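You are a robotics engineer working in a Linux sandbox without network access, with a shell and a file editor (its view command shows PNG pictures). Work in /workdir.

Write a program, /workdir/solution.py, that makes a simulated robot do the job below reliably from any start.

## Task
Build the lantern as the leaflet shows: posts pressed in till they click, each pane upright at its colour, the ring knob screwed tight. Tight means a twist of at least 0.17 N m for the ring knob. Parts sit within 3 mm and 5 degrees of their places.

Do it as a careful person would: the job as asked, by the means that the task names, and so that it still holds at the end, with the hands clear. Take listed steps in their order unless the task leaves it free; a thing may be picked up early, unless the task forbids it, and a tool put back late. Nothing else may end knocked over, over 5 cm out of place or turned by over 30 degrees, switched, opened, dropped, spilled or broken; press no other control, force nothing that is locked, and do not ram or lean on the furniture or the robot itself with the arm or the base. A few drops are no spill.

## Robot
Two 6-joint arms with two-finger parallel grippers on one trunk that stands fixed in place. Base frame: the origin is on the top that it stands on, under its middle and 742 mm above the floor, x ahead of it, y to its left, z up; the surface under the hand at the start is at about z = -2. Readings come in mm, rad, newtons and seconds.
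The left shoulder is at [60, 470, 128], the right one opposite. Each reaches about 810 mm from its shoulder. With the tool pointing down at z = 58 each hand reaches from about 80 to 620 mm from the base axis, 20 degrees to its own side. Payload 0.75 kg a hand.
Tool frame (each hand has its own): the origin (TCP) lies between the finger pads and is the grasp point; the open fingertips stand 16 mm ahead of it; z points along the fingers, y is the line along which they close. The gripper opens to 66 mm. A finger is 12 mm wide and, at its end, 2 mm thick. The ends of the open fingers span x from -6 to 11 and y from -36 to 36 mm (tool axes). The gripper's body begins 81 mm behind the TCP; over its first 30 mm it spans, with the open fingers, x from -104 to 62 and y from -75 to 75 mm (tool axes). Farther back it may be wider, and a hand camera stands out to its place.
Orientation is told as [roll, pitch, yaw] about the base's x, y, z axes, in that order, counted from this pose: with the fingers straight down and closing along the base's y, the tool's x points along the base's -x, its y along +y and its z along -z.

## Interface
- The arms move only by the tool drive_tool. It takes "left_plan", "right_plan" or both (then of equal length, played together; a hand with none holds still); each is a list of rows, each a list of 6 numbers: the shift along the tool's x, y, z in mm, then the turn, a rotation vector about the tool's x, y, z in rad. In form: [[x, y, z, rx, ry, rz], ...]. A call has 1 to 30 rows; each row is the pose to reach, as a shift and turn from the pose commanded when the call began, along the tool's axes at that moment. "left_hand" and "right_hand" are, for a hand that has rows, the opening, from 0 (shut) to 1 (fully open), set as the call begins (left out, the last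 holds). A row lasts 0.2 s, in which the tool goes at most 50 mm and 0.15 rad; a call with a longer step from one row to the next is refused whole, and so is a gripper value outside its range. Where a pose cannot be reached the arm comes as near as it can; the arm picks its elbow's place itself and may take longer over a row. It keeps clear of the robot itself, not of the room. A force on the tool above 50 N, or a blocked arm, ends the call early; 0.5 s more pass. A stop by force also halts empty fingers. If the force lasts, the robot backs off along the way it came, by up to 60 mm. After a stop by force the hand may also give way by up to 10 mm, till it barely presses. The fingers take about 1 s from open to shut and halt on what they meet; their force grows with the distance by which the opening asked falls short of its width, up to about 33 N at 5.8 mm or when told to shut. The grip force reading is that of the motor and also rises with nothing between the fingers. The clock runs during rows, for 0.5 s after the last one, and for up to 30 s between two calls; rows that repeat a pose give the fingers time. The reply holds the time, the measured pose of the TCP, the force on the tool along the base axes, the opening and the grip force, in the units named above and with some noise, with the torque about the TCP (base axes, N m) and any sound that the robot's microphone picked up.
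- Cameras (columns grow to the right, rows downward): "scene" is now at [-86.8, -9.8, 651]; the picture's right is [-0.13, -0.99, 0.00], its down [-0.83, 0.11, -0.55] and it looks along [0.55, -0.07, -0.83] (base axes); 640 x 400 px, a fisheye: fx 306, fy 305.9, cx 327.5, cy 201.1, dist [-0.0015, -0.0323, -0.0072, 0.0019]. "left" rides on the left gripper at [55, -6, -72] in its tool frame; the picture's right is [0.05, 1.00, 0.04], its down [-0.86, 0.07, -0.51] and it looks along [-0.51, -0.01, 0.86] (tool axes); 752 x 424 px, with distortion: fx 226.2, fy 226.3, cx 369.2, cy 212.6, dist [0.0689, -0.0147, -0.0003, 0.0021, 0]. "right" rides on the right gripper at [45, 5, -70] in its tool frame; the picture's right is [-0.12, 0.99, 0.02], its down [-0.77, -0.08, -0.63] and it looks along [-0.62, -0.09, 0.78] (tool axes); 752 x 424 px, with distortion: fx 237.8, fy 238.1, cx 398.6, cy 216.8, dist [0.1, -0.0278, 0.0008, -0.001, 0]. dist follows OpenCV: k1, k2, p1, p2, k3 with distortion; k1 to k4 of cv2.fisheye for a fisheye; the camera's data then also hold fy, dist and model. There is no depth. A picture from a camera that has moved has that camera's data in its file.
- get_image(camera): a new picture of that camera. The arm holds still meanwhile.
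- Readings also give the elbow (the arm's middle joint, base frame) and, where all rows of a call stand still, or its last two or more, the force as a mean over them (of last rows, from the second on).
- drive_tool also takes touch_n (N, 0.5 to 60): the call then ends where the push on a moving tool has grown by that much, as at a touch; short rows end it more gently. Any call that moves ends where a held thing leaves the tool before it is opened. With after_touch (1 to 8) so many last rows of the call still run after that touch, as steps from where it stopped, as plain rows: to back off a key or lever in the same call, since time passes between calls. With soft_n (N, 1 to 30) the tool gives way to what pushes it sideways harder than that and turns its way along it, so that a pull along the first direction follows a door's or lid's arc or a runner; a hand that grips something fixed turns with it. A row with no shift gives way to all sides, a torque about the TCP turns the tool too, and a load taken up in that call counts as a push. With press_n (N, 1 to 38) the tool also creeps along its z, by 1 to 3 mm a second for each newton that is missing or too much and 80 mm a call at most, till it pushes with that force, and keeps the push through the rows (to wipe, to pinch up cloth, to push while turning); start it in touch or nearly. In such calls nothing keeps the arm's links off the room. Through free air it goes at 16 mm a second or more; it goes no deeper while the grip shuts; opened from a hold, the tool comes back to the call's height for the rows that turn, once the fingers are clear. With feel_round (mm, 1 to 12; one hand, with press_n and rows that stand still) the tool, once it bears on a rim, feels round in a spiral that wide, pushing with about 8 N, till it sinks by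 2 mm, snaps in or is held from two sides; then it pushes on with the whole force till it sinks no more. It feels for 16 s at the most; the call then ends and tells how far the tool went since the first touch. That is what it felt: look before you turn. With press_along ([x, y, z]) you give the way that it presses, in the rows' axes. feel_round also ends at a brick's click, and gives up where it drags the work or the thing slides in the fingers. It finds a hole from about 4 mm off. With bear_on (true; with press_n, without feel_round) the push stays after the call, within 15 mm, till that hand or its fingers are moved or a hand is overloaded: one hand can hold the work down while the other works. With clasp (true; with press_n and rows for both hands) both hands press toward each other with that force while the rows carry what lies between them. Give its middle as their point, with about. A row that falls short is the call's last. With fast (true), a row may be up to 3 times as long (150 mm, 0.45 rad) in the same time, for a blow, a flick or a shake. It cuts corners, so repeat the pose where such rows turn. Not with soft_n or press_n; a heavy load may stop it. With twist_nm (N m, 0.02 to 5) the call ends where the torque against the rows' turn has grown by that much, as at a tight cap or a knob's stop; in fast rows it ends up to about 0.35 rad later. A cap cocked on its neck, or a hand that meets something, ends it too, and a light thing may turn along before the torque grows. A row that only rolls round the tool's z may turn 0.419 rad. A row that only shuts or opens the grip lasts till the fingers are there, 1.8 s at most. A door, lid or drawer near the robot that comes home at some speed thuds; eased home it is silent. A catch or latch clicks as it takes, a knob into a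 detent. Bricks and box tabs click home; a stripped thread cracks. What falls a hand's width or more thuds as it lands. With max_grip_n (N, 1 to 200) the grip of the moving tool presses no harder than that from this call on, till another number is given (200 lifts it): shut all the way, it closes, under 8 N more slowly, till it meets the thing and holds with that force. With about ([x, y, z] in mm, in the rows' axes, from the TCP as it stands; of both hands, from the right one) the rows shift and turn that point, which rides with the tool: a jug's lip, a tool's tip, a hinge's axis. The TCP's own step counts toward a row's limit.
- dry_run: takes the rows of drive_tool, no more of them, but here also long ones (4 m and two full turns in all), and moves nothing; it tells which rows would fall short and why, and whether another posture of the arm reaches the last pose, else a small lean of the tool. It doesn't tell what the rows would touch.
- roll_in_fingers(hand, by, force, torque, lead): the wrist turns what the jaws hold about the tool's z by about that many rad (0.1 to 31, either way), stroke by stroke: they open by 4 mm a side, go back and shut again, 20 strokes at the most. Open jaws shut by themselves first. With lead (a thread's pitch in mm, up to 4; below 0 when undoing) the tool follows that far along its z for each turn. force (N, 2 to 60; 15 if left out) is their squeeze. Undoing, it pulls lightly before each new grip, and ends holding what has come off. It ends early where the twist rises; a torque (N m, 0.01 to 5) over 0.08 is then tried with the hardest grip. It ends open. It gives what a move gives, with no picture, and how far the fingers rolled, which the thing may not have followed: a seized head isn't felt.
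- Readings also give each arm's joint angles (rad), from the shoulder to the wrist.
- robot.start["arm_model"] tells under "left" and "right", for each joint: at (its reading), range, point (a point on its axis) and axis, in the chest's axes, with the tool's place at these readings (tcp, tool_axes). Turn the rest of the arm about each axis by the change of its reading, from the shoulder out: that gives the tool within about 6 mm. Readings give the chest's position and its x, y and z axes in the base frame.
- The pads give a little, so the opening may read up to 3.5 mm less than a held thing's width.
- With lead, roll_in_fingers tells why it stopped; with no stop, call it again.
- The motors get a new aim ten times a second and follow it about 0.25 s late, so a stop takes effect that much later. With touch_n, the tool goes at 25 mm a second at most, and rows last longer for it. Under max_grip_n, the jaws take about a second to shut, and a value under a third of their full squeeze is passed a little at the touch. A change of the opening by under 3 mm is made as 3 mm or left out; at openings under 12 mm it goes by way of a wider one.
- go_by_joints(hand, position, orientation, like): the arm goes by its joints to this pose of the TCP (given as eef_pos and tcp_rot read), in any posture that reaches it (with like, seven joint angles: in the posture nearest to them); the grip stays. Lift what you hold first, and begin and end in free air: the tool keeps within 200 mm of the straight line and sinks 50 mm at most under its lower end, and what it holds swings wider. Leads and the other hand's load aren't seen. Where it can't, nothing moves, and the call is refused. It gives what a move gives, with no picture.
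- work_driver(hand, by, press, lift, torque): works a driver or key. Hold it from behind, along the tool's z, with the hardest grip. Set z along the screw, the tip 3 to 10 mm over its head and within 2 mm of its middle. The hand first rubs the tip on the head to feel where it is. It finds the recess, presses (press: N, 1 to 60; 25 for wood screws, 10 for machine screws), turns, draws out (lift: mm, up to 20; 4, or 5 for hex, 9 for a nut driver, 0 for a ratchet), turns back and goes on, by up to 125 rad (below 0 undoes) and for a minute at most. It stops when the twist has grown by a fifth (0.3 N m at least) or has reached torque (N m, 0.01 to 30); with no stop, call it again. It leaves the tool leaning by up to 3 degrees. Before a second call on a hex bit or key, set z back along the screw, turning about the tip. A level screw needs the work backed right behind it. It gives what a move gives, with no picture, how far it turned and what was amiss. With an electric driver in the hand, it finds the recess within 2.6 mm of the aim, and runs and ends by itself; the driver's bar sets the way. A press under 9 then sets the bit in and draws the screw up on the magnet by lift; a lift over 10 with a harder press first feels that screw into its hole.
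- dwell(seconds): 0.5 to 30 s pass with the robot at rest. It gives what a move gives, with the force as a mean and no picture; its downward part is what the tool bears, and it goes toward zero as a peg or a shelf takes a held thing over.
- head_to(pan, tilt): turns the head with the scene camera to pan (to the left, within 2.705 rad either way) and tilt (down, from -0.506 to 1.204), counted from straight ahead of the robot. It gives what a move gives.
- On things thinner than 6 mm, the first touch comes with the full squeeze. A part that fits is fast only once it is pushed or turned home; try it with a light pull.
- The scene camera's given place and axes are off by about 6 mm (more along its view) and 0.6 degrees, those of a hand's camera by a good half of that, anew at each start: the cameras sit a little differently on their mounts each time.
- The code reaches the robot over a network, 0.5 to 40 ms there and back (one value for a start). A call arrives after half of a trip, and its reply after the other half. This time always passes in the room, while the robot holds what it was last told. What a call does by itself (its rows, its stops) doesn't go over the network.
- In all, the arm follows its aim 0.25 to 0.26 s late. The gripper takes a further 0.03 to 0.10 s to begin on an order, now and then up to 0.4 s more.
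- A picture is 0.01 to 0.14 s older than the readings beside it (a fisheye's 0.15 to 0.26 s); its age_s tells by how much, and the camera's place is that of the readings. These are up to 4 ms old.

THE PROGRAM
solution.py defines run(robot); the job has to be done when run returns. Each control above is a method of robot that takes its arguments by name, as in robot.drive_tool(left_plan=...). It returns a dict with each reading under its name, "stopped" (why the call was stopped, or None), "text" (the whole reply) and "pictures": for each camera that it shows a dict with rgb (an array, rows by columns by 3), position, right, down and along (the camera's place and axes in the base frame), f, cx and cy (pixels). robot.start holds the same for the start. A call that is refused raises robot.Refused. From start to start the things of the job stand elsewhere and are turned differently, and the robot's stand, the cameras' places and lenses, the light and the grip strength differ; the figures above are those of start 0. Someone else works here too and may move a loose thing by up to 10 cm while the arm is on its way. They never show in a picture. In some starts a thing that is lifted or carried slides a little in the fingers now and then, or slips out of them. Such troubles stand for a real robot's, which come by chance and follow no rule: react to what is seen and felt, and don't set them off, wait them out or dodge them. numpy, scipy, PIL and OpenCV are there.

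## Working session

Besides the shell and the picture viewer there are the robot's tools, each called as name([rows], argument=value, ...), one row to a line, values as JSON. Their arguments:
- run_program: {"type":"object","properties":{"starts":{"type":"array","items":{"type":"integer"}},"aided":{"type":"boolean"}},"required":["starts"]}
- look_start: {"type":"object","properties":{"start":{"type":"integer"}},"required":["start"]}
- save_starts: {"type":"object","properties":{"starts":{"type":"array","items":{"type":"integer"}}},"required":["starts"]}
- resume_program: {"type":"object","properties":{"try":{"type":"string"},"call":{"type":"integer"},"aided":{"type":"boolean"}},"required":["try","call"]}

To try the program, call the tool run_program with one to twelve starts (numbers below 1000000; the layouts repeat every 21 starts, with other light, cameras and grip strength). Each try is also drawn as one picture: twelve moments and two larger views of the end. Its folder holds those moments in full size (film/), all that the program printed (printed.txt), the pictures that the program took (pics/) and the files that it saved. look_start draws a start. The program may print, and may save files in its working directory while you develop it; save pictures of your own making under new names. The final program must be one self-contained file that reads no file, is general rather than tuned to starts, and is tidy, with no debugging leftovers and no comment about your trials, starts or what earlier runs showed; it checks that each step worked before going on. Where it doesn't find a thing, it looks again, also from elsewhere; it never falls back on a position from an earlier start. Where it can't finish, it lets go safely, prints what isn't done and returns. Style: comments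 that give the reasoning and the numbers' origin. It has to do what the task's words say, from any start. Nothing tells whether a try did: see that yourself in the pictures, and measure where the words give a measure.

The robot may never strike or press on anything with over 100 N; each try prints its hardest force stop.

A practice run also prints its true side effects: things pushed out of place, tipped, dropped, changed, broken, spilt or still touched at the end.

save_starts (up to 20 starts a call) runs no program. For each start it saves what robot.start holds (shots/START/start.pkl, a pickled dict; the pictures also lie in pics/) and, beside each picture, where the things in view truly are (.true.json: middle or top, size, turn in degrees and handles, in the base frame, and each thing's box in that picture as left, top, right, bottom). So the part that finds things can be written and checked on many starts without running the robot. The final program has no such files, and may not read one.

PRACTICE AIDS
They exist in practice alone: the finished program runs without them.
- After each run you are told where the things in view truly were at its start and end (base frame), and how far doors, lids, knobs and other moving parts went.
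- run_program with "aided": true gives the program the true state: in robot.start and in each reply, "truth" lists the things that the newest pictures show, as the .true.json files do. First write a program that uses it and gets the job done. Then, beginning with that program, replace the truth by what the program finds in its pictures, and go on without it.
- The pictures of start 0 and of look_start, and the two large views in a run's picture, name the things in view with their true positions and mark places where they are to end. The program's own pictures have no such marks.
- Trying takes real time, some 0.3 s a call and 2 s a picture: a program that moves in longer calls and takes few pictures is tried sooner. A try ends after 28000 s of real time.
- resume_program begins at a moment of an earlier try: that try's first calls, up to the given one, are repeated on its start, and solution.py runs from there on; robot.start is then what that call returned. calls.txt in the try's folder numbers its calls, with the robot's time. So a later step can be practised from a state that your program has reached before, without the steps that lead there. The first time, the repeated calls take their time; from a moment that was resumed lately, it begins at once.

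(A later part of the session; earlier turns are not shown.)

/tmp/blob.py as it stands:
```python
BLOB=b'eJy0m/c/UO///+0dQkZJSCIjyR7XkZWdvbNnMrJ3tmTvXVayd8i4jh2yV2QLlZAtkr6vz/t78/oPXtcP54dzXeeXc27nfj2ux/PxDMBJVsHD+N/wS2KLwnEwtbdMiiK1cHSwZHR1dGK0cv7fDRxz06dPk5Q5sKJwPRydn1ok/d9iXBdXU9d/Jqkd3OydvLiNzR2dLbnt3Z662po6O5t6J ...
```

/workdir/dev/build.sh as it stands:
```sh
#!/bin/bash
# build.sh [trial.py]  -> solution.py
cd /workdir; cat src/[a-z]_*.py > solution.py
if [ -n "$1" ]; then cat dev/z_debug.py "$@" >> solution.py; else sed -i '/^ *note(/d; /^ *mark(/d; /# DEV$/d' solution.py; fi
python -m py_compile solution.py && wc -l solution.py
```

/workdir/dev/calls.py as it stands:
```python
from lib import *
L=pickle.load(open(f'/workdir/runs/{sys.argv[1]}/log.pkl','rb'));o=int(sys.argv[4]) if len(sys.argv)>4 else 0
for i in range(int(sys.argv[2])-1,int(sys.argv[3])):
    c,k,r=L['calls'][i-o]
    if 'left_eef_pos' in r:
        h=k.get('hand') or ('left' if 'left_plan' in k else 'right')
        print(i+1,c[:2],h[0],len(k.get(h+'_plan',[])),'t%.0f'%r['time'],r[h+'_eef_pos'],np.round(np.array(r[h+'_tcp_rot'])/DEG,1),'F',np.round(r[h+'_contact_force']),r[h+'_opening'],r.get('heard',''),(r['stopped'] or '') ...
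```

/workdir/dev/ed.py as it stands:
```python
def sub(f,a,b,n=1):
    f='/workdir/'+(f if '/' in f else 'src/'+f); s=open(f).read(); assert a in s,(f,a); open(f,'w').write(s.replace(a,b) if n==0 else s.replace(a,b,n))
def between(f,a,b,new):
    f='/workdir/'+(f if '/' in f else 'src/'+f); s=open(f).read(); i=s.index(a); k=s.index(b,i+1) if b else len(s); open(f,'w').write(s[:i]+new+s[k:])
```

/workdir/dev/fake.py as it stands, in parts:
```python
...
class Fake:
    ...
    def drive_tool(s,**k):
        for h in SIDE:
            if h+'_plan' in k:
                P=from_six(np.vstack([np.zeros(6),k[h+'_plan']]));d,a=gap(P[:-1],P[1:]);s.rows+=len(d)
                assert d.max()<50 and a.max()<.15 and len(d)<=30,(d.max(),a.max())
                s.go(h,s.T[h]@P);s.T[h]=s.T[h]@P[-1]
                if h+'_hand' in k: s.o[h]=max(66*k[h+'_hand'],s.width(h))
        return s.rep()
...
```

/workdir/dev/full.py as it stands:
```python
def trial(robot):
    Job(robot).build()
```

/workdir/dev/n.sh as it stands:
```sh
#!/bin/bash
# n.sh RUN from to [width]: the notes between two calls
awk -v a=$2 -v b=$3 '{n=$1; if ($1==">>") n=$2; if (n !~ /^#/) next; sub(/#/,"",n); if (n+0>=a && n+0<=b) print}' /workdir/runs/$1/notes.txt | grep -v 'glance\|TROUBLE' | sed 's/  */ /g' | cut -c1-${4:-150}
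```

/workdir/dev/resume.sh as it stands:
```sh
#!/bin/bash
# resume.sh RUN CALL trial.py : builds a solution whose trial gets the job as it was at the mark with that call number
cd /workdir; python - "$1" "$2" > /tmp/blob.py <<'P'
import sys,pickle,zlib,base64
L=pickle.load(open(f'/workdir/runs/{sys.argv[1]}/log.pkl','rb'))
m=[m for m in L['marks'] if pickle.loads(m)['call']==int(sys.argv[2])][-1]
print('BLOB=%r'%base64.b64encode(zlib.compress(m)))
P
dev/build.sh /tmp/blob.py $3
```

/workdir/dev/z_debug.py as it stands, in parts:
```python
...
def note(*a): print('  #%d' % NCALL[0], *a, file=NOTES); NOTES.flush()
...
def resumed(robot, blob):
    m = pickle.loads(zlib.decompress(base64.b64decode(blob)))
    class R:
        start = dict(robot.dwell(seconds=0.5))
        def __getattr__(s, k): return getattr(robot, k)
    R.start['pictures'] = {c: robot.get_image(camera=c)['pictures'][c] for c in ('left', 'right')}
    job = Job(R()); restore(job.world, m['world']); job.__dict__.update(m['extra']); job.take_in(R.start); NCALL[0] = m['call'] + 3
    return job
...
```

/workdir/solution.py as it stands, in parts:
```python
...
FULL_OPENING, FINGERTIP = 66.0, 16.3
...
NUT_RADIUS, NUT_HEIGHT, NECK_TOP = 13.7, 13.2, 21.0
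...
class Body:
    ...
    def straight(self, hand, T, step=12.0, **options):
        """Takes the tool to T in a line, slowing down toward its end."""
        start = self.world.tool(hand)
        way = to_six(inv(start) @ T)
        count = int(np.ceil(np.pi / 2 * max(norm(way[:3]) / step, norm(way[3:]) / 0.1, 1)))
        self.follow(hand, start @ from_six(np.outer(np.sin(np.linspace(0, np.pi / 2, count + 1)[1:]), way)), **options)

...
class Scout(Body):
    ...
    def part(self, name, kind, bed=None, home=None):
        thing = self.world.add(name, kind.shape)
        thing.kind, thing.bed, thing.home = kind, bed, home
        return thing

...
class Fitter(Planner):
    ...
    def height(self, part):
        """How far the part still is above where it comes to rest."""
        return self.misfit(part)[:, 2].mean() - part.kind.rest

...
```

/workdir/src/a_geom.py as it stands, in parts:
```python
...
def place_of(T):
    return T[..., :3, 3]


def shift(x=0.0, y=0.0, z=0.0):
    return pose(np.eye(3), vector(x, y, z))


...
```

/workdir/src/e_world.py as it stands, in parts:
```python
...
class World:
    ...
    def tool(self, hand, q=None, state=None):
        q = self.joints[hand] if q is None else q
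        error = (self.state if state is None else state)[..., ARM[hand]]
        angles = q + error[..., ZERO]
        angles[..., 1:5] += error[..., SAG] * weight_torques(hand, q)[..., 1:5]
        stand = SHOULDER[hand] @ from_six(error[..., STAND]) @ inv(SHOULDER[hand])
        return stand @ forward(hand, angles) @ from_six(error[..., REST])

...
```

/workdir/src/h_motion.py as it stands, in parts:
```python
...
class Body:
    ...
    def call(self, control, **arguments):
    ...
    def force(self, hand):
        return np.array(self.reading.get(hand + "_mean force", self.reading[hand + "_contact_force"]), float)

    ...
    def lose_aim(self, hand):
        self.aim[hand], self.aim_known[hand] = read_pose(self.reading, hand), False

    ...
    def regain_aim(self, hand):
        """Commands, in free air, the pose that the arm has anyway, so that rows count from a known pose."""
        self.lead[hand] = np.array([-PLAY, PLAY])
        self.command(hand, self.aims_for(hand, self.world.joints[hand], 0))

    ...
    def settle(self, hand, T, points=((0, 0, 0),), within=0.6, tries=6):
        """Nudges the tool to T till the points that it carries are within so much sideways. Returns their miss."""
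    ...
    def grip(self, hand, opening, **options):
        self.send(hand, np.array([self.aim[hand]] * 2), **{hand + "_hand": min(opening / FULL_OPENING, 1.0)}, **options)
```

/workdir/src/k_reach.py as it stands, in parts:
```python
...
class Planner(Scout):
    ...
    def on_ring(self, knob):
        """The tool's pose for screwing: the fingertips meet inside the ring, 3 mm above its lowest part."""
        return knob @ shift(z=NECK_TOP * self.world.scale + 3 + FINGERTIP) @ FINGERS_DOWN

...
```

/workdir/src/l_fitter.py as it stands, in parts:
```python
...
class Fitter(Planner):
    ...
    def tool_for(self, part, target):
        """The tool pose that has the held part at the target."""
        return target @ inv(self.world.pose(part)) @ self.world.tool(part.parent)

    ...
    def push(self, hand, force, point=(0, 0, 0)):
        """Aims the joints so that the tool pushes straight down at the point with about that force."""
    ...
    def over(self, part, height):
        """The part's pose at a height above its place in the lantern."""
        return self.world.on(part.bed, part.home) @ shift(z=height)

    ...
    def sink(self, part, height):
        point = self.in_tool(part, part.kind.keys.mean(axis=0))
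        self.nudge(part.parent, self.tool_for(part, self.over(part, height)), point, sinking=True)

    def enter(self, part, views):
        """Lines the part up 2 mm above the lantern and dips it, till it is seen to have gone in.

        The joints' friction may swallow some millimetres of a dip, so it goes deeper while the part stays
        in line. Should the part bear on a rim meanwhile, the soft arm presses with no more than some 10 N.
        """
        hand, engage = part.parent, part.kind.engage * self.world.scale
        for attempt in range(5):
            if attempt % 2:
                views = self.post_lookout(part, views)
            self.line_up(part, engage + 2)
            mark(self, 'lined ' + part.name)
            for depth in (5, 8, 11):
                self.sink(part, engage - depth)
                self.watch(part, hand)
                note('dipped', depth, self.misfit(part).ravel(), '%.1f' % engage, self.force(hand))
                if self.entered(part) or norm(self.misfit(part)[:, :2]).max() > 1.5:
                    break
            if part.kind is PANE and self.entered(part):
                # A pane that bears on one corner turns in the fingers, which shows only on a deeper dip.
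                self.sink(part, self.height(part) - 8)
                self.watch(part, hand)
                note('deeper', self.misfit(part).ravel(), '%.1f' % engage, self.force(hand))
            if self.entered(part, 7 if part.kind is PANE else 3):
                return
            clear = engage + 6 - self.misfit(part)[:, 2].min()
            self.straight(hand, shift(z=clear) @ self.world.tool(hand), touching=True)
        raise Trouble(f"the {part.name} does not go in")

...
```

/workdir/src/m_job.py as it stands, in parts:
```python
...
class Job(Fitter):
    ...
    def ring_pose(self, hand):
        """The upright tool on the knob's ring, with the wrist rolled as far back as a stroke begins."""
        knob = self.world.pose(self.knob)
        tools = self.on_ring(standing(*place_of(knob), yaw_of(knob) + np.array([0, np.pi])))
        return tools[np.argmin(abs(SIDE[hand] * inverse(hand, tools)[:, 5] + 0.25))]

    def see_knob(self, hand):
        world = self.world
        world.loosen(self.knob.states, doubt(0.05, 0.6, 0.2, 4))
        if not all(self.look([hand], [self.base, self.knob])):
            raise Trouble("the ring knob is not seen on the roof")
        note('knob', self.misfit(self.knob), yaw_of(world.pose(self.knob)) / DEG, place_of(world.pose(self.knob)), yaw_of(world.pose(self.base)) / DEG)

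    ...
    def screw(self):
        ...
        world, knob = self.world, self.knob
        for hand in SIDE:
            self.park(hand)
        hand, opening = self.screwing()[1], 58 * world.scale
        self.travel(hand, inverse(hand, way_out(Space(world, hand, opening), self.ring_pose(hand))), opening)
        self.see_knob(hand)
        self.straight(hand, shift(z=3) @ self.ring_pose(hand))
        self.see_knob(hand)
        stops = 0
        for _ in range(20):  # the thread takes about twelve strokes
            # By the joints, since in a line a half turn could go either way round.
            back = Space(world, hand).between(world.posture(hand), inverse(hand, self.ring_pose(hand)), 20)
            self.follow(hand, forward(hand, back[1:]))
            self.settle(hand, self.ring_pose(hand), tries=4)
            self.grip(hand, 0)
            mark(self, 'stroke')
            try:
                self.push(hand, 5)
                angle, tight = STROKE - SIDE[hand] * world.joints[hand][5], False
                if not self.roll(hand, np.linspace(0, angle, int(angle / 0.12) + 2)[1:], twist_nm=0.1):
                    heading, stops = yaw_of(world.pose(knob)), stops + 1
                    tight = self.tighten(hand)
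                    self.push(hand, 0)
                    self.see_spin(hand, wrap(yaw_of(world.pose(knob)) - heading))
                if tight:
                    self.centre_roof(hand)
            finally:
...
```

```bash
cd /workdir/dev; cat > spike.py <<'E'
def trial(robot):
    h='right'
    def go(rows,tag='',**k):
        r=robot.drive_tool(right_plan=[list(map(float,x)) for x in rows],**k)
        note(tag,r['right_eef_pos'],r['right_tcp_rot'][2],r['right_contact_force'],r['right_opening'],(r['stopped'] or '')[:95]);return r
    end=np.array([-2.316, -1.026, -6.94, -0.017, -0.003, -0.01]);sh=np.array([.3,.6,.8,1,1,1])[:,None]
    for i in range(6):
        r=robot.dwell(seconds=3);note('dwell',r['right_eef_pos'],r['right_contact_force'],r['stopped'])
    for i in range(12):
        r=go(sh*end*.7,'up')
        if r['stopped']: go(sh*end*.2,'re')
        r=go(-sh*end*.7,'down')
E
./build.sh dev/spike.py
```

```text
2535 solution.py
```

resume_program(try="027_start111", call=811)

```text
start 111: the program ran to its end; ended at 1621 s after 30 calls; force stops 1, the hardest at 67 N; side effects: lt knob is still touched; picture: runs/028_start111/film.png
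truly, at the start (base frame, mm): lantern base middle [277.0, 7.0, 15.0], turned 169.0 degrees; lantern candle middle [115.0, 57.0, 33.0], turned 125.0 degrees; green pane middle [288.0, -306.0, 81.0], turned 176.0 degrees; yellow pane middle [294.0, -219.0, 81.0], turned -4.0 degrees; blue pane middle [291.0, -261.0, 81.0], turned -4.0 degrees; red pane middle [297.0, -174.0, 81.0], turned 176.0 degrees; top frame middle [279.0, 410.0, 5.0], turned 7.0 degrees; copper roof middle [62.0, -233.0, 39.0], turned 152.0 degrees; corner post middle [455.0, 238.0, 96.0], turned -25.0 degrees; corner post middle [435.0, 195.0, 96.0], turned -124.0 degrees; corner post middle [415.0, 152.0, 96.0], turned -24.0 degrees; corner post middle [395.0, 109.0, 96.0], turned 65.0 degrees; ring knob middle [284.0, 178.0, 8.0], turned 120.0 degrees; lantern leaflet middle [540.0, -96.0, 141.0], turned -103.0 degrees; pane holder middle [293.0, -240.0, 13.0], turned -94.0 degrees; post holder middle [425.0, 174.0, 10.0], turned -115.0 degrees
truly, at the end (base frame, mm): lantern base middle [149.0, -59.0, 15.0], turned 160.0 degrees; green pane middle [128.0, -115.0, 97.0], turned -20.0 degrees; yellow pane middle [171.0, -2.0, 97.0], turned -20.0 degrees; blue pane middle [206.0, -79.0, 97.0], turned -111.0 degrees; red pane middle [93.0, -38.0, 97.0], turned -110.0 degrees; top frame middle [148.0, -59.0, 181.0], turned -20.0 degrees; copper roof middle [148.0, -60.0, 221.0], turned 160.0 degrees; corner post middle [113.0, 19.0, 96.0], turned -20.0 degrees; corner post middle [227.0, -23.0, 96.0], turned 159.0 degrees; corner post middle [71.0, -94.0, 96.0], turned -20.0 degrees; corner post middle [185.0, -136.0, 96.0], turned 69.0 degrees; ring knob middle [148.0, -60.0, 279.0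], turned 169.0 degrees; pane holder middle [292.0, -241.0, 13.0], turned -94.0 degrees; lantern leaflet middle [540.0, -96.0, 141.0], turned -103.0 degrees
```

```bash
cd /workdir; cut -c1-140 runs/028_start111/notes.txt | sed -n '1,20p'; grep -c . runs/028_start111/notes.txt; grep stopped runs/028_start111/notes.txt; grep -n "NECK_TOP" src/c_shapes.py | head -2; cd dev; python show.py 027_start111 "ring knob" -834 -838 -840 814 -844 -846
```

```text
  #0 dwell [140.2, -52.2, 293.7] [1.7, 3.1, 7.6] None
  #0 dwell [140.2, -52.2, 293.7] [0.8, 3.8, 9.8] None
  #0 dwell [140.2, -52.2, 293.7] [2.2, 3.6, 9.8] None
  #0 dwell [140.2, -52.2, 293.7] [1.7, 3.6, 9.4] None
  #0 dwell [138.9, -52.1, 294.3] [-0.9, -1.1, -1.9] stopped (right hand): the force on the tool passed its limit at 67 N (the readings are f
  #0 dwell [138.9, -52.1, 294.3] [-0.6, 0.0, -2.8] None
  #0 up [139.1, -51.9, 294.3] -0.176 [0.6, 5.5, 0.8] 0.0 
  #0 down [139.3, -51.9, 294.1] -0.182 [0.1, -5.3, -6.5] 0.0 
  #0 up [139.4, -52.0, 294.1] -0.18 [1.2, 7.9, 1.0] 0.0 
  #0 down [139.6, -51.8, 294.0] -0.18 [-0.2, -0.9, -1.0] 0.0 
  #0 up [139.6, -52.2, 294.0] -0.18 [-1.2, -1.3, -6.3] 0.0 
  #0 down [139.7, -51.8, 294.0] -0.18 [1.4, 6.0, 6.4] 0.0 
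  #0 up [139.9, -51.8, 294.1] -0.18 [1.7, 4.6, -0.1] 0.0 
  #0 down [139.8, -52.1, 294.0] -0.18 [-1.5, -7.2, -7.7] 0.0 
  #0 up [140.6, -52.6, 294.8] -0.178 [0.0, 2.5, -1.0] 0.0 
  #0 down [140.4, -52.4, 294.8] -0.185 [-1.4, -7.6, -8.2] 0.0 
  #0 up [140.6, -52.5, 294.8] -0.174 [-0.6, 0.4, -3.9] 0.0 
  #0 down [140.8, -52.5, 294.8] -0.181 [0.1, 1.9, -0.9] 0.0 
  #0 up [140.6, -52.2, 294.9] -0.18 [1.1, 3.8, -0.2] 0.0 
  #0 down [140.6, -52.2, 293.8] -0.18 [-0.6, -0.4, -2.0] 0.0 
30
  #0 dwell [138.9, -52.1, 294.3] [-0.9, -1.1, -1.9] stopped (right hand): the force on the tool passed its limit at 67 N (the readings are from after the stop); the commanded pose is now the measured one
100:NUT_RADIUS, NUT_HEIGHT, NECK_TOP = 13.7, 13.2, 21.0
192:    shape.solid(disc(NUT_RADIUS - 1, NUT_HEIGHT), disc(neck, NECK_TOP))
```

View /workdir/v/a.png

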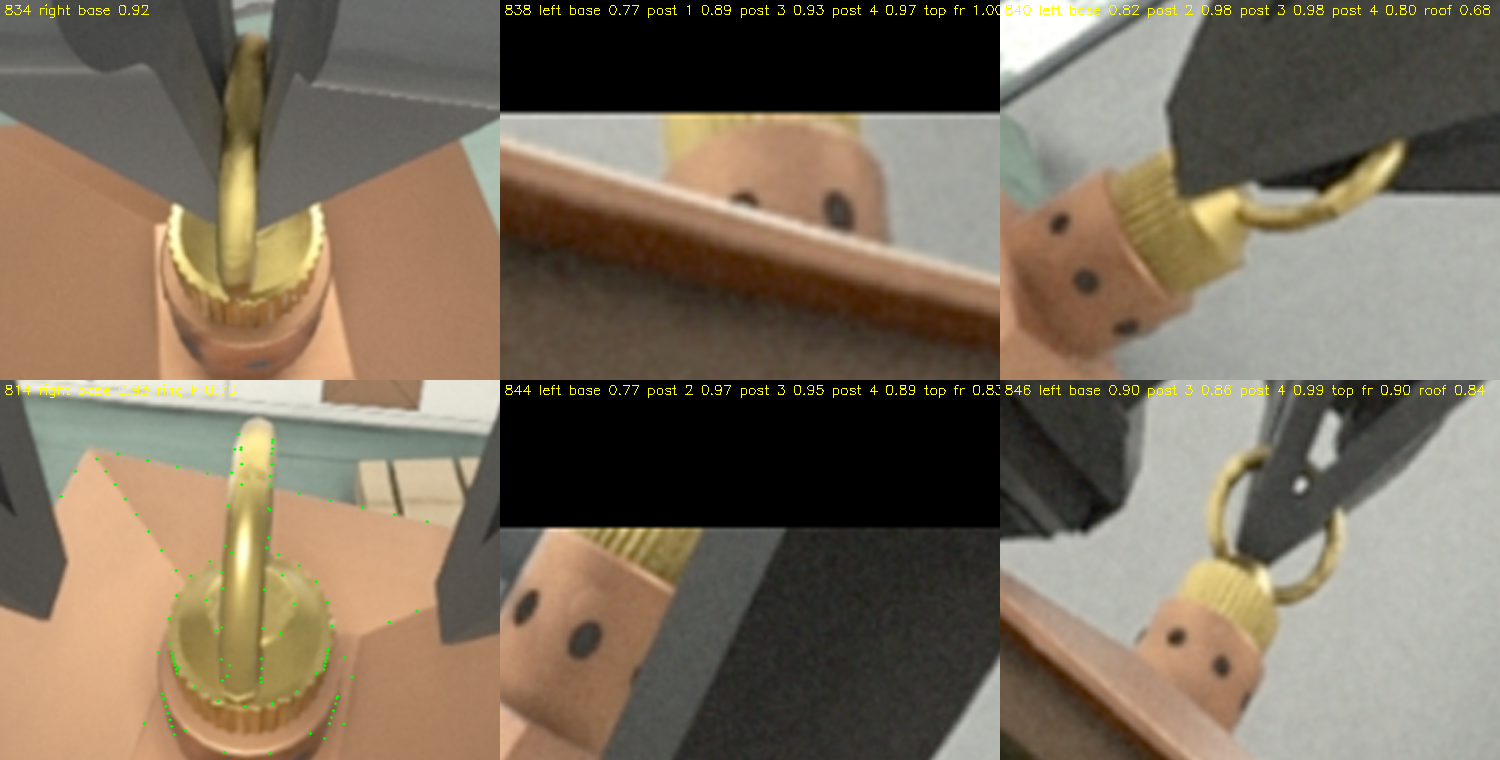

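```bash
cd /workdir/dev; cat > spike.py <<'E'
def trial(robot):
    job=resumed(robot,BLOB);h='right';w=job.world;R=np.random.default_rng(1)
    T0=w.tool(h);op=20
    job.push(h,0);job.grip(h,57);job.regain_aim(h);job.see_knob(h);ring=job.ring_pose(h)
    note('ring vs tool',place_of(ring)-place_of(T0))
    for i in range(20):
        for cond in 'ABC':
            try:
                job.grip(h,op,max_grip_n=200)
                job.settle(h,shift(*R.normal(0,.5,2),{'A':0,'B':2,'C':0}[cond])@ring,tries=3)
                job.grip(h,0,max_grip_n=10 if cond=='C' else 200)
                n=0
                if cond!='B': n+=not job.push(h,12)
                out=[]
                for k in range(2):
                    r=job.call('dwell',seconds=20)
                    if r['stopped']: out.append(r['stopped'][62:70]);job.lose_aim(h);break
                note('RES',cond,n,out,'z %.1f'%(w.tool(h)[2,3]-ring[2,3]),job.force(h))
                job.push(h,0)
            except Trouble as t: note('RES',cond,'trouble',t)
E
./resume.sh 027_start111 809 dev/spike.py
```

```text
2544 solution.py
```

resume_program(try="027_start111", call=809)

```text
start 111: the program ran to its end; ended at 4447 s after 476 calls; force stops 0; side effects: lt knob is still touched; picture: runs/029_start111/film.png
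truly, at the start (base frame, mm): lantern base middle [277.0, 7.0, 15.0], turned 169.0 degrees; lantern candle middle [115.0, 57.0, 33.0], turned 125.0 degrees; green pane middle [288.0, -306.0, 81.0], turned 176.0 degrees; yellow pane middle [294.0, -219.0, 81.0], turned -4.0 degrees; blue pane middle [291.0, -261.0, 81.0], turned -4.0 degrees; red pane middle [297.0, -174.0, 81.0], turned 176.0 degrees; top frame middle [279.0, 410.0, 5.0], turned 7.0 degrees; copper roof middle [62.0, -233.0, 39.0], turned 152.0 degrees; corner post middle [455.0, 238.0, 96.0], turned -25.0 degrees; corner post middle [435.0, 195.0, 96.0], turned -124.0 degrees; corner post middle [415.0, 152.0, 96.0], turned -24.0 degrees; corner post middle [395.0, 109.0, 96.0], turned 65.0 degrees; ring knob middle [284.0, 178.0, 8.0], turned 120.0 degrees; lantern leaflet middle [540.0, -96.0, 141.0], turned -103.0 degrees; pane holder middle [293.0, -240.0, 13.0], turned -94.0 degrees; post holder middle [425.0, 174.0, 10.0], turned -115.0 degrees
truly, at the end (base frame, mm): lantern base middle [149.0, -60.0, 15.0], turned 159.0 degrees; red pane middle [93.0, -39.0, 97.0], turned -111.0 degrees; copper roof middle [151.0, -60.0, 221.0], turned 159.0 degrees; corner post middle [114.0, 18.0, 96.0], turned -21.0 degrees; corner post middle [71.0, -95.0, 96.0], turned -21.0 degrees; ring knob middle [151.0, -60.0, 279.0], turned -9.0 degrees; pane holder middle [292.0, -241.0, 13.0], turned -94.0 degrees; lantern leaflet middle [540.0, -96.0, 141.0], turned -103.0 degrees
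```

```bash
cd /workdir; d=$(ls -d runs/* | tail -1); grep "ring vs" $d/notes.txt; for c in A B C; do echo $c; grep "RES $c" $d/notes.txt | sed 's/.*RES . //; s/  */ /g' | tr '\n' '|'; echo; done; tail -3 $d/notes.txt
```

```text
  #816 ring vs tool [ 1.67 -0.07 -0.67]
A
0 [] z 0.5 [-0.27 -1.59 11.73]|0 [] z 0.6 [-0.87 -1.96 11.76]|0 [] z 0.4 [-0.92 -5.77 10.03]|0 [] z -0.2 [ 0.6 1.7 13.83]|0 [] z -2.2 [ 0.13 0.02 13.85]|0 [] z 1.3 [ 0.31 0.01 11.04]|0 [] z -2.4 [ 1.53 7.5 21.79]|0 [] z -0.5 [-1.15 -3.52 9.98]|0 [] z 0.7 [ 0.44 2.73 12.97]|0 [] z -1.2 [ 0.25 2.57 17.01]|0 [] z 0.0 [-0.12 -2.92 9.68]|0 [] z -0.1 [ 0.33 -0.08 12.95]|0 [] z 0.3 [ 1.88 7.41 19.44]|0 [] z 0.6 [ 1.63 7.62 20.31]|0 [] z 0.2 [ 1.87 6.49 18.57]|0 [] z 0.6 [ 0.47 2.18 15. ]|0 [] z 0.5 [-0.49 -2.13 11.84]|0 [] z -0.1 [ 1.7 7.61 20.49]|0 [] z 1.0 [-0.14 0.95 13.56]|0 [] z -0.2 [ 0.27 0.02 11.42]|
B
0 [] z 2.8 [-0.7 -3.52 0.03]|0 [] z 6.6 [1. 6.2 0.52]|0 [] z 0.7 [-1.21 -3.83 0.16]|0 [] z 1.9 [0.03 1.84 0.06]|0 [] z 1.1 [2.16 9.19 4.6 ]|0 [] z 3.0 [-0.16 1.42 5.14]|0 [] z 3.1 [0.59 3.49 0.05]|0 [] z 1.6 [ 2.62 13.07 6.24]|0 [] z 1.9 [ -2.34 -10.14 -0.7 ]|0 [] z 1.9 [ 3.01 12.28 5.35]|0 [] z 1.8 [-1.82 -8.9 -0.05]|0 [] z 1.5 [1.45 7.8 0.65]|0 [] z 2.9 [ 1.46 7. -0.06]|0 [] z 2.9 [ 2.27 11.85 3.94]|0 [] z 1.7 [0.17 0.12 5.48]|0 [] z 0.9 [-0.89 -3.72 0. ]|0 [] z 1.5 [ 1.96 8.19 -0.03]|0 [] z 2.1 [-1.37 -4.66 0.02]|0 [] z 2.6 [ -1.75 -10.34 -1.14]|0 [] z 2.2 [1.83 8.45 1.57]|
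C
0 [] z -2.3 [-1.52 -5.8 8.03]|0 [] z 1.0 [ 1.24 7.76 19.27]|0 [] z 1.1 [ 0.82 2.34 13.77]|0 [] z -2.3 [ 0.65 3.59 15.19]|0 [] z -2.5 [-0.8 -3.69 8.96]|0 [] z -2.3 [-0.75 -2.97 12.04]|0 [] z -2.4 [ 0.74 5.57 17.97]|0 [] z -0.1 [ 0.4 2.16 11.49]|0 [] z 0.1 [ 0.55 4.91 15.37]|0 [] z -0.3 [ 1.69 6.71 18.56]|0 [] z 0.3 [-0.17 -0.53 11.7 ]|0 [] z -1.9 [ 1.31 7.2 18.79]|0 [] z -0.5 [ 1.6 8.54 18.21]|0 [] z -0.3 [ 1.85 6.91 18.97]|0 [] z 0.0 [ 1.19 6.97 18.6 ]|0 [] z 1.1 [ 1.05 6.98 18.71]|0 [] z 0.6 [-0.62 -0.48 11.88]|0 [] z -0.1 [ 0.64 2.44 14.45]|0 [] z -0.2 [ 1.35 5.8 17.74]|0 [] z -0.1 [-0.52 -0.42 11.84]|
  #1275 RES B 0 [] z 2.2 [1.83 8.45 1.57]
  #1280 settled 3 0.91
  #1284 RES C 0 [] z -0.1 [-0.52 -0.42 11.84]
```

```bash
cd /workdir/dev; grep -n "MARK stroke\|passed its\|took a twist" ../runs/023_start57/notes.txt | cut -c1-50 | tr '\n' '|'; sed -i 's/T0=w.tool(h);op=20/T0=w.tool(h);op=20;job.lose_aim(h)/; s/ring=job.ring_pose(h)$/ring=job.ring_pose(h);ring=min([ring,ring@turn(z=np.pi)],key=lambda T:gap(T,T0)[1])/; s/range(20)/range(12)/' spike.py; ./resume.sh 027_start111 809 dev/spike.py
```

```text
285:  #603 MARK stroke t=1051 cpu=125|286:  #604 drive_tool stopped in row 6 (right hand|290:  #615 MARK stroke t=1071 cpu=125|294:  #624 MARK stroke t=1092 cpu=125|298:  #634 MARK stroke t=1118 cpu=125|302:  #644 MARK stroke t=1140 cpu=126|306:  #654 MARK stroke t=1164 cpu=126|310:  #664 MARK stroke t=1190 cpu=126|314:  #674 MARK stroke t=1213 cpu=126|318:  #685 MARK stroke t=1236 cpu=126|322:  #697 MARK stroke t=1260 cpu=127|326:  #707 MARK stroke t=1283 cpu=127|330:  #716 MARK stroke t=1306 cpu=127|340:>> #725 the ring knob took a twist of 0.43 N m|2544 solution.py
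```

resume_program(try="027_start111", call=811)

```text
start 111: the program ran to its end; ended at 3296 s after 283 calls; force stops 0; side effects: lt knob is still touched; picture: runs/030_start111/film.png
truly, at the start (base frame, mm): lantern base middle [277.0, 7.0, 15.0], turned 169.0 degrees; lantern candle middle [115.0, 57.0, 33.0], turned 125.0 degrees; green pane middle [288.0, -306.0, 81.0], turned 176.0 degrees; yellow pane middle [294.0, -219.0, 81.0], turned -4.0 degrees; blue pane middle [291.0, -261.0, 81.0], turned -4.0 degrees; red pane middle [297.0, -174.0, 81.0], turned 176.0 degrees; top frame middle [279.0, 410.0, 5.0], turned 7.0 degrees; copper roof middle [62.0, -233.0, 39.0], turned 152.0 degrees; corner post middle [455.0, 238.0, 96.0], turned -25.0 degrees; corner post middle [435.0, 195.0, 96.0], turned -124.0 degrees; corner post middle [415.0, 152.0, 96.0], turned -24.0 degrees; corner post middle [395.0, 109.0, 96.0], turned 65.0 degrees; ring knob middle [284.0, 178.0, 8.0], turned 120.0 degrees; lantern leaflet middle [540.0, -96.0, 141.0], turned -103.0 degrees; pane holder middle [293.0, -240.0, 13.0], turned -94.0 degrees; post holder middle [425.0, 174.0, 10.0], turned -115.0 degrees
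truly, at the end (base frame, mm): lantern base middle [149.0, -59.0, 15.0], turned 159.0 degrees; red pane middle [92.0, -38.0, 97.0], turned -111.0 degrees; copper roof middle [147.0, -61.0, 221.0], turned 159.0 degrees; corner post middle [114.0, 19.0, 96.0], turned -21.0 degrees; corner post middle [70.0, -94.0, 96.0], turned -21.0 degrees; ring knob middle [147.0, -61.0, 279.0], turned 171.0 degrees; pane holder middle [292.0, -241.0, 13.0], turned -94.0 degrees; lantern leaflet middle [540.0, -96.0, 141.0], turned -103.0 degrees
```

```bash
cd /workdir; d=$(ls -d runs/* | tail -1); grep "ring vs" $d/notes.txt; for c in A B C; do echo $c; grep "RES $c" $d/notes.txt | sed 's/.*RES . //; s/\[[-0-9. ]*\]$//; s/  */ /g' | tr '\n' '|'; echo; done; grep "passed its" $d/notes.txt | cut -c1-110
```

```text
  #816 ring vs tool [-0.98  0.46 -0.72]
A
0 [] z -1.3 |0 [] z -1.3 |0 [] z 0.9 |0 [] z 0.9 |0 [] z 0.3 |0 [] z 0.5 |0 [] z 0.6 |0 [] z 0.9 |0 [] z 0.8 |0 [] z 0.5 |0 [] z 0.3 |0 [] z 0.1 |
B
0 [] z 3.3 |0 [] z 1.7 |0 [] z 2.9 |0 [] z 2.8 |0 [] z 1.6 |0 [] z 2.1 |0 [] z 1.9 |0 [] z 1.8 |0 [] z 2.1 |0 [] z 1.8 |0 [] z 2.1 |0 [] z 2.3 |
C
0 [] z -0.2 |0 [] z -2.3 |0 [] z 0.4 |0 [] z -0.1 |0 [] z 0.8 |0 [] z 0.2 |0 [] z 0.6 |0 [] z 0.7 |0 [] z 1.2 |0 [] z 0.1 |0 [] z -2.3 |0 [] z -2.2 |
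```

```bash
cd /workdir; for d in runs/027_start{90,99,100,101,102,103,104,105}; do grep " knob \[\[" $d/notes.txt | sed 's/[][]/ /g' | awk '{printf "%.1f ", $5}'; echo; done; grep -n "def see\b" -A62 src/e_world.py | grep -n "DEV"
```

```text
6.6 6.6 6.3 5.8 5.1 4.9 4.3 3.9 3.1 2.4 2.5 1.8 1.0 0.5 0.0 -0.4 
4.9 4.9 4.7 4.8 4.5 3.7 3.5 3.3 2.8 2.2 1.8 1.1 0.7 0.3 
5.3 4.8 4.5 4.0 4.0 3.6 3.4 2.6 2.1 1.4 1.0 0.7 0.2 
5.7 5.7 5.3 4.8 4.6 4.2 3.8 3.3 2.6 2.3 1.8 1.5 0.9 0.5 0.6 
7.0 7.1 6.5 6.0 5.5 5.0 4.2 3.5 3.1 2.5 1.9 1.6 1.1 0.6 0.1 
5.6 5.3 5.3 5.1 4.8 4.4 3.9 3.5 2.5 2.4 2.1 1.6 1.3 0.9 0.6 
5.7 5.6 5.4 5.1 4.8 4.2 3.8 3.3 2.8 2.5 2.0 1.4 0.8 0.5 0.1 
5.4 5.7 5.1 4.7 4.5 4.0 3.4 2.9 2.5 2.0 1.6 1.2 0.6 0.2 0.1 
34:257-        self.last = match, len(points), surprise, (T, scale)  # DEV
```

```bash
cd /workdir/dev; cat > e_tmp.py <<'E'
from ed import *
sub('k_reach.py','''the fingertips meet inside the ring, 3 mm above its lowest part."""
        return knob @ shift(z=NECK_TOP * self.world.scale + 3 + FINGERTIP)''','''the fingertips meet inside the ring, 5 mm up, where their corners clear it."""
        return knob @ shift(z=NECK_TOP * self.world.scale + 5 + FINGERTIP)''')
sub('m_job.py',"        stops = 0\n","        stops, top = 0, self.height(knob)\n")
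sub('m_job.py',"                self.push(hand, 5)\n","                if self.height(knob) > top - 0.7:  # a light push, till the thread is seen to have taken\n                    self.push(hand, 5)\n")
E
python e_tmp.py; ./build.sh; awk 'length>120' ../solution.py; ./build.sh dev/full.py; ./n.sh 027_start111 455 490 130 | grep -v "miss\|settled"; python calls.py 027_start101 339 346 | cut -c1-110
```

```text
2442 solution.py
2526 solution.py
 #456 line up [ 0.79 -1.03 0.34 0.79 -0.5 0.43]
 #464 line up [ 0.19 -0.53 0.08 0.19 -0.15 -0.82]
 #464 MARK lined red pane t=873 cpu=170
 #467 dipped 5 [ -2.54 -0.51 146.34 -2.53 -0.52 147.32] 151.1 [-0.8 4.4 10.3]
 #470 deeper [-13.93 -5.49 145.78 -13.72 -6.56 152.51] 151.1 [ 0. -3.6 8.1]
 #473 line up [-13.71 -6.14 2.04 -13.46 -6.56 9.4 ]
 #478 line up [0.43 0.15 0.63 0.43 0.01 0.88]
 #478 MARK lined red pane t=883 cpu=175
 #481 dipped 5 [ -0.91 -0.07 148.92 -0.9 -0.71 150.21] 151.1 [-1. 3.6 10.1]
 #484 dipped 8 [ 0.6 -0.63 141.34 0.6 -0.62 140.47] 151.1 [ 0.2 -2.2 -0.1]
 #487 deeper [ -0.02 -0.11 127.29 -0. -0.42 125.41] 151.1 [-0.9 5.9 4.3]
 #489 down 3.3 [ 0.69 -0.12 3.26 0.69 -0.24 2.71] [-1.3 2.2 3.1]
 #490 down -1.0 [-0.55 -0.74 0.61 -0.55 -0.75 0.39] [-2.4 1.6 11.6]
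341 go r 0 t634 [297.2, -29.8, 277.0] [ -0.3  11.2 -88.2] F [4. 7. 5.] 2.7  
344 go r 0 t636 [298.7, -27.2, 248.9] [ -1.2   9.9 -88.6] F [4. 7. 5.] 2.7  
```

```bash
cd /workdir/dev; cat > e_tmp.py <<'E'
from ed import *
sub('l_fitter.py',"                self.sink(part, self.height(part) - 8)\n","                self.straight(hand, self.tool_for(part, self.over(part, self.height(part) - 9)), 2, touching=True)\n")
E
python e_tmp.py; ./build.sh; awk 'length>120' ../solution.py; ./build.sh dev/full.py
```

```text
2442 solution.py
2526 solution.py
```

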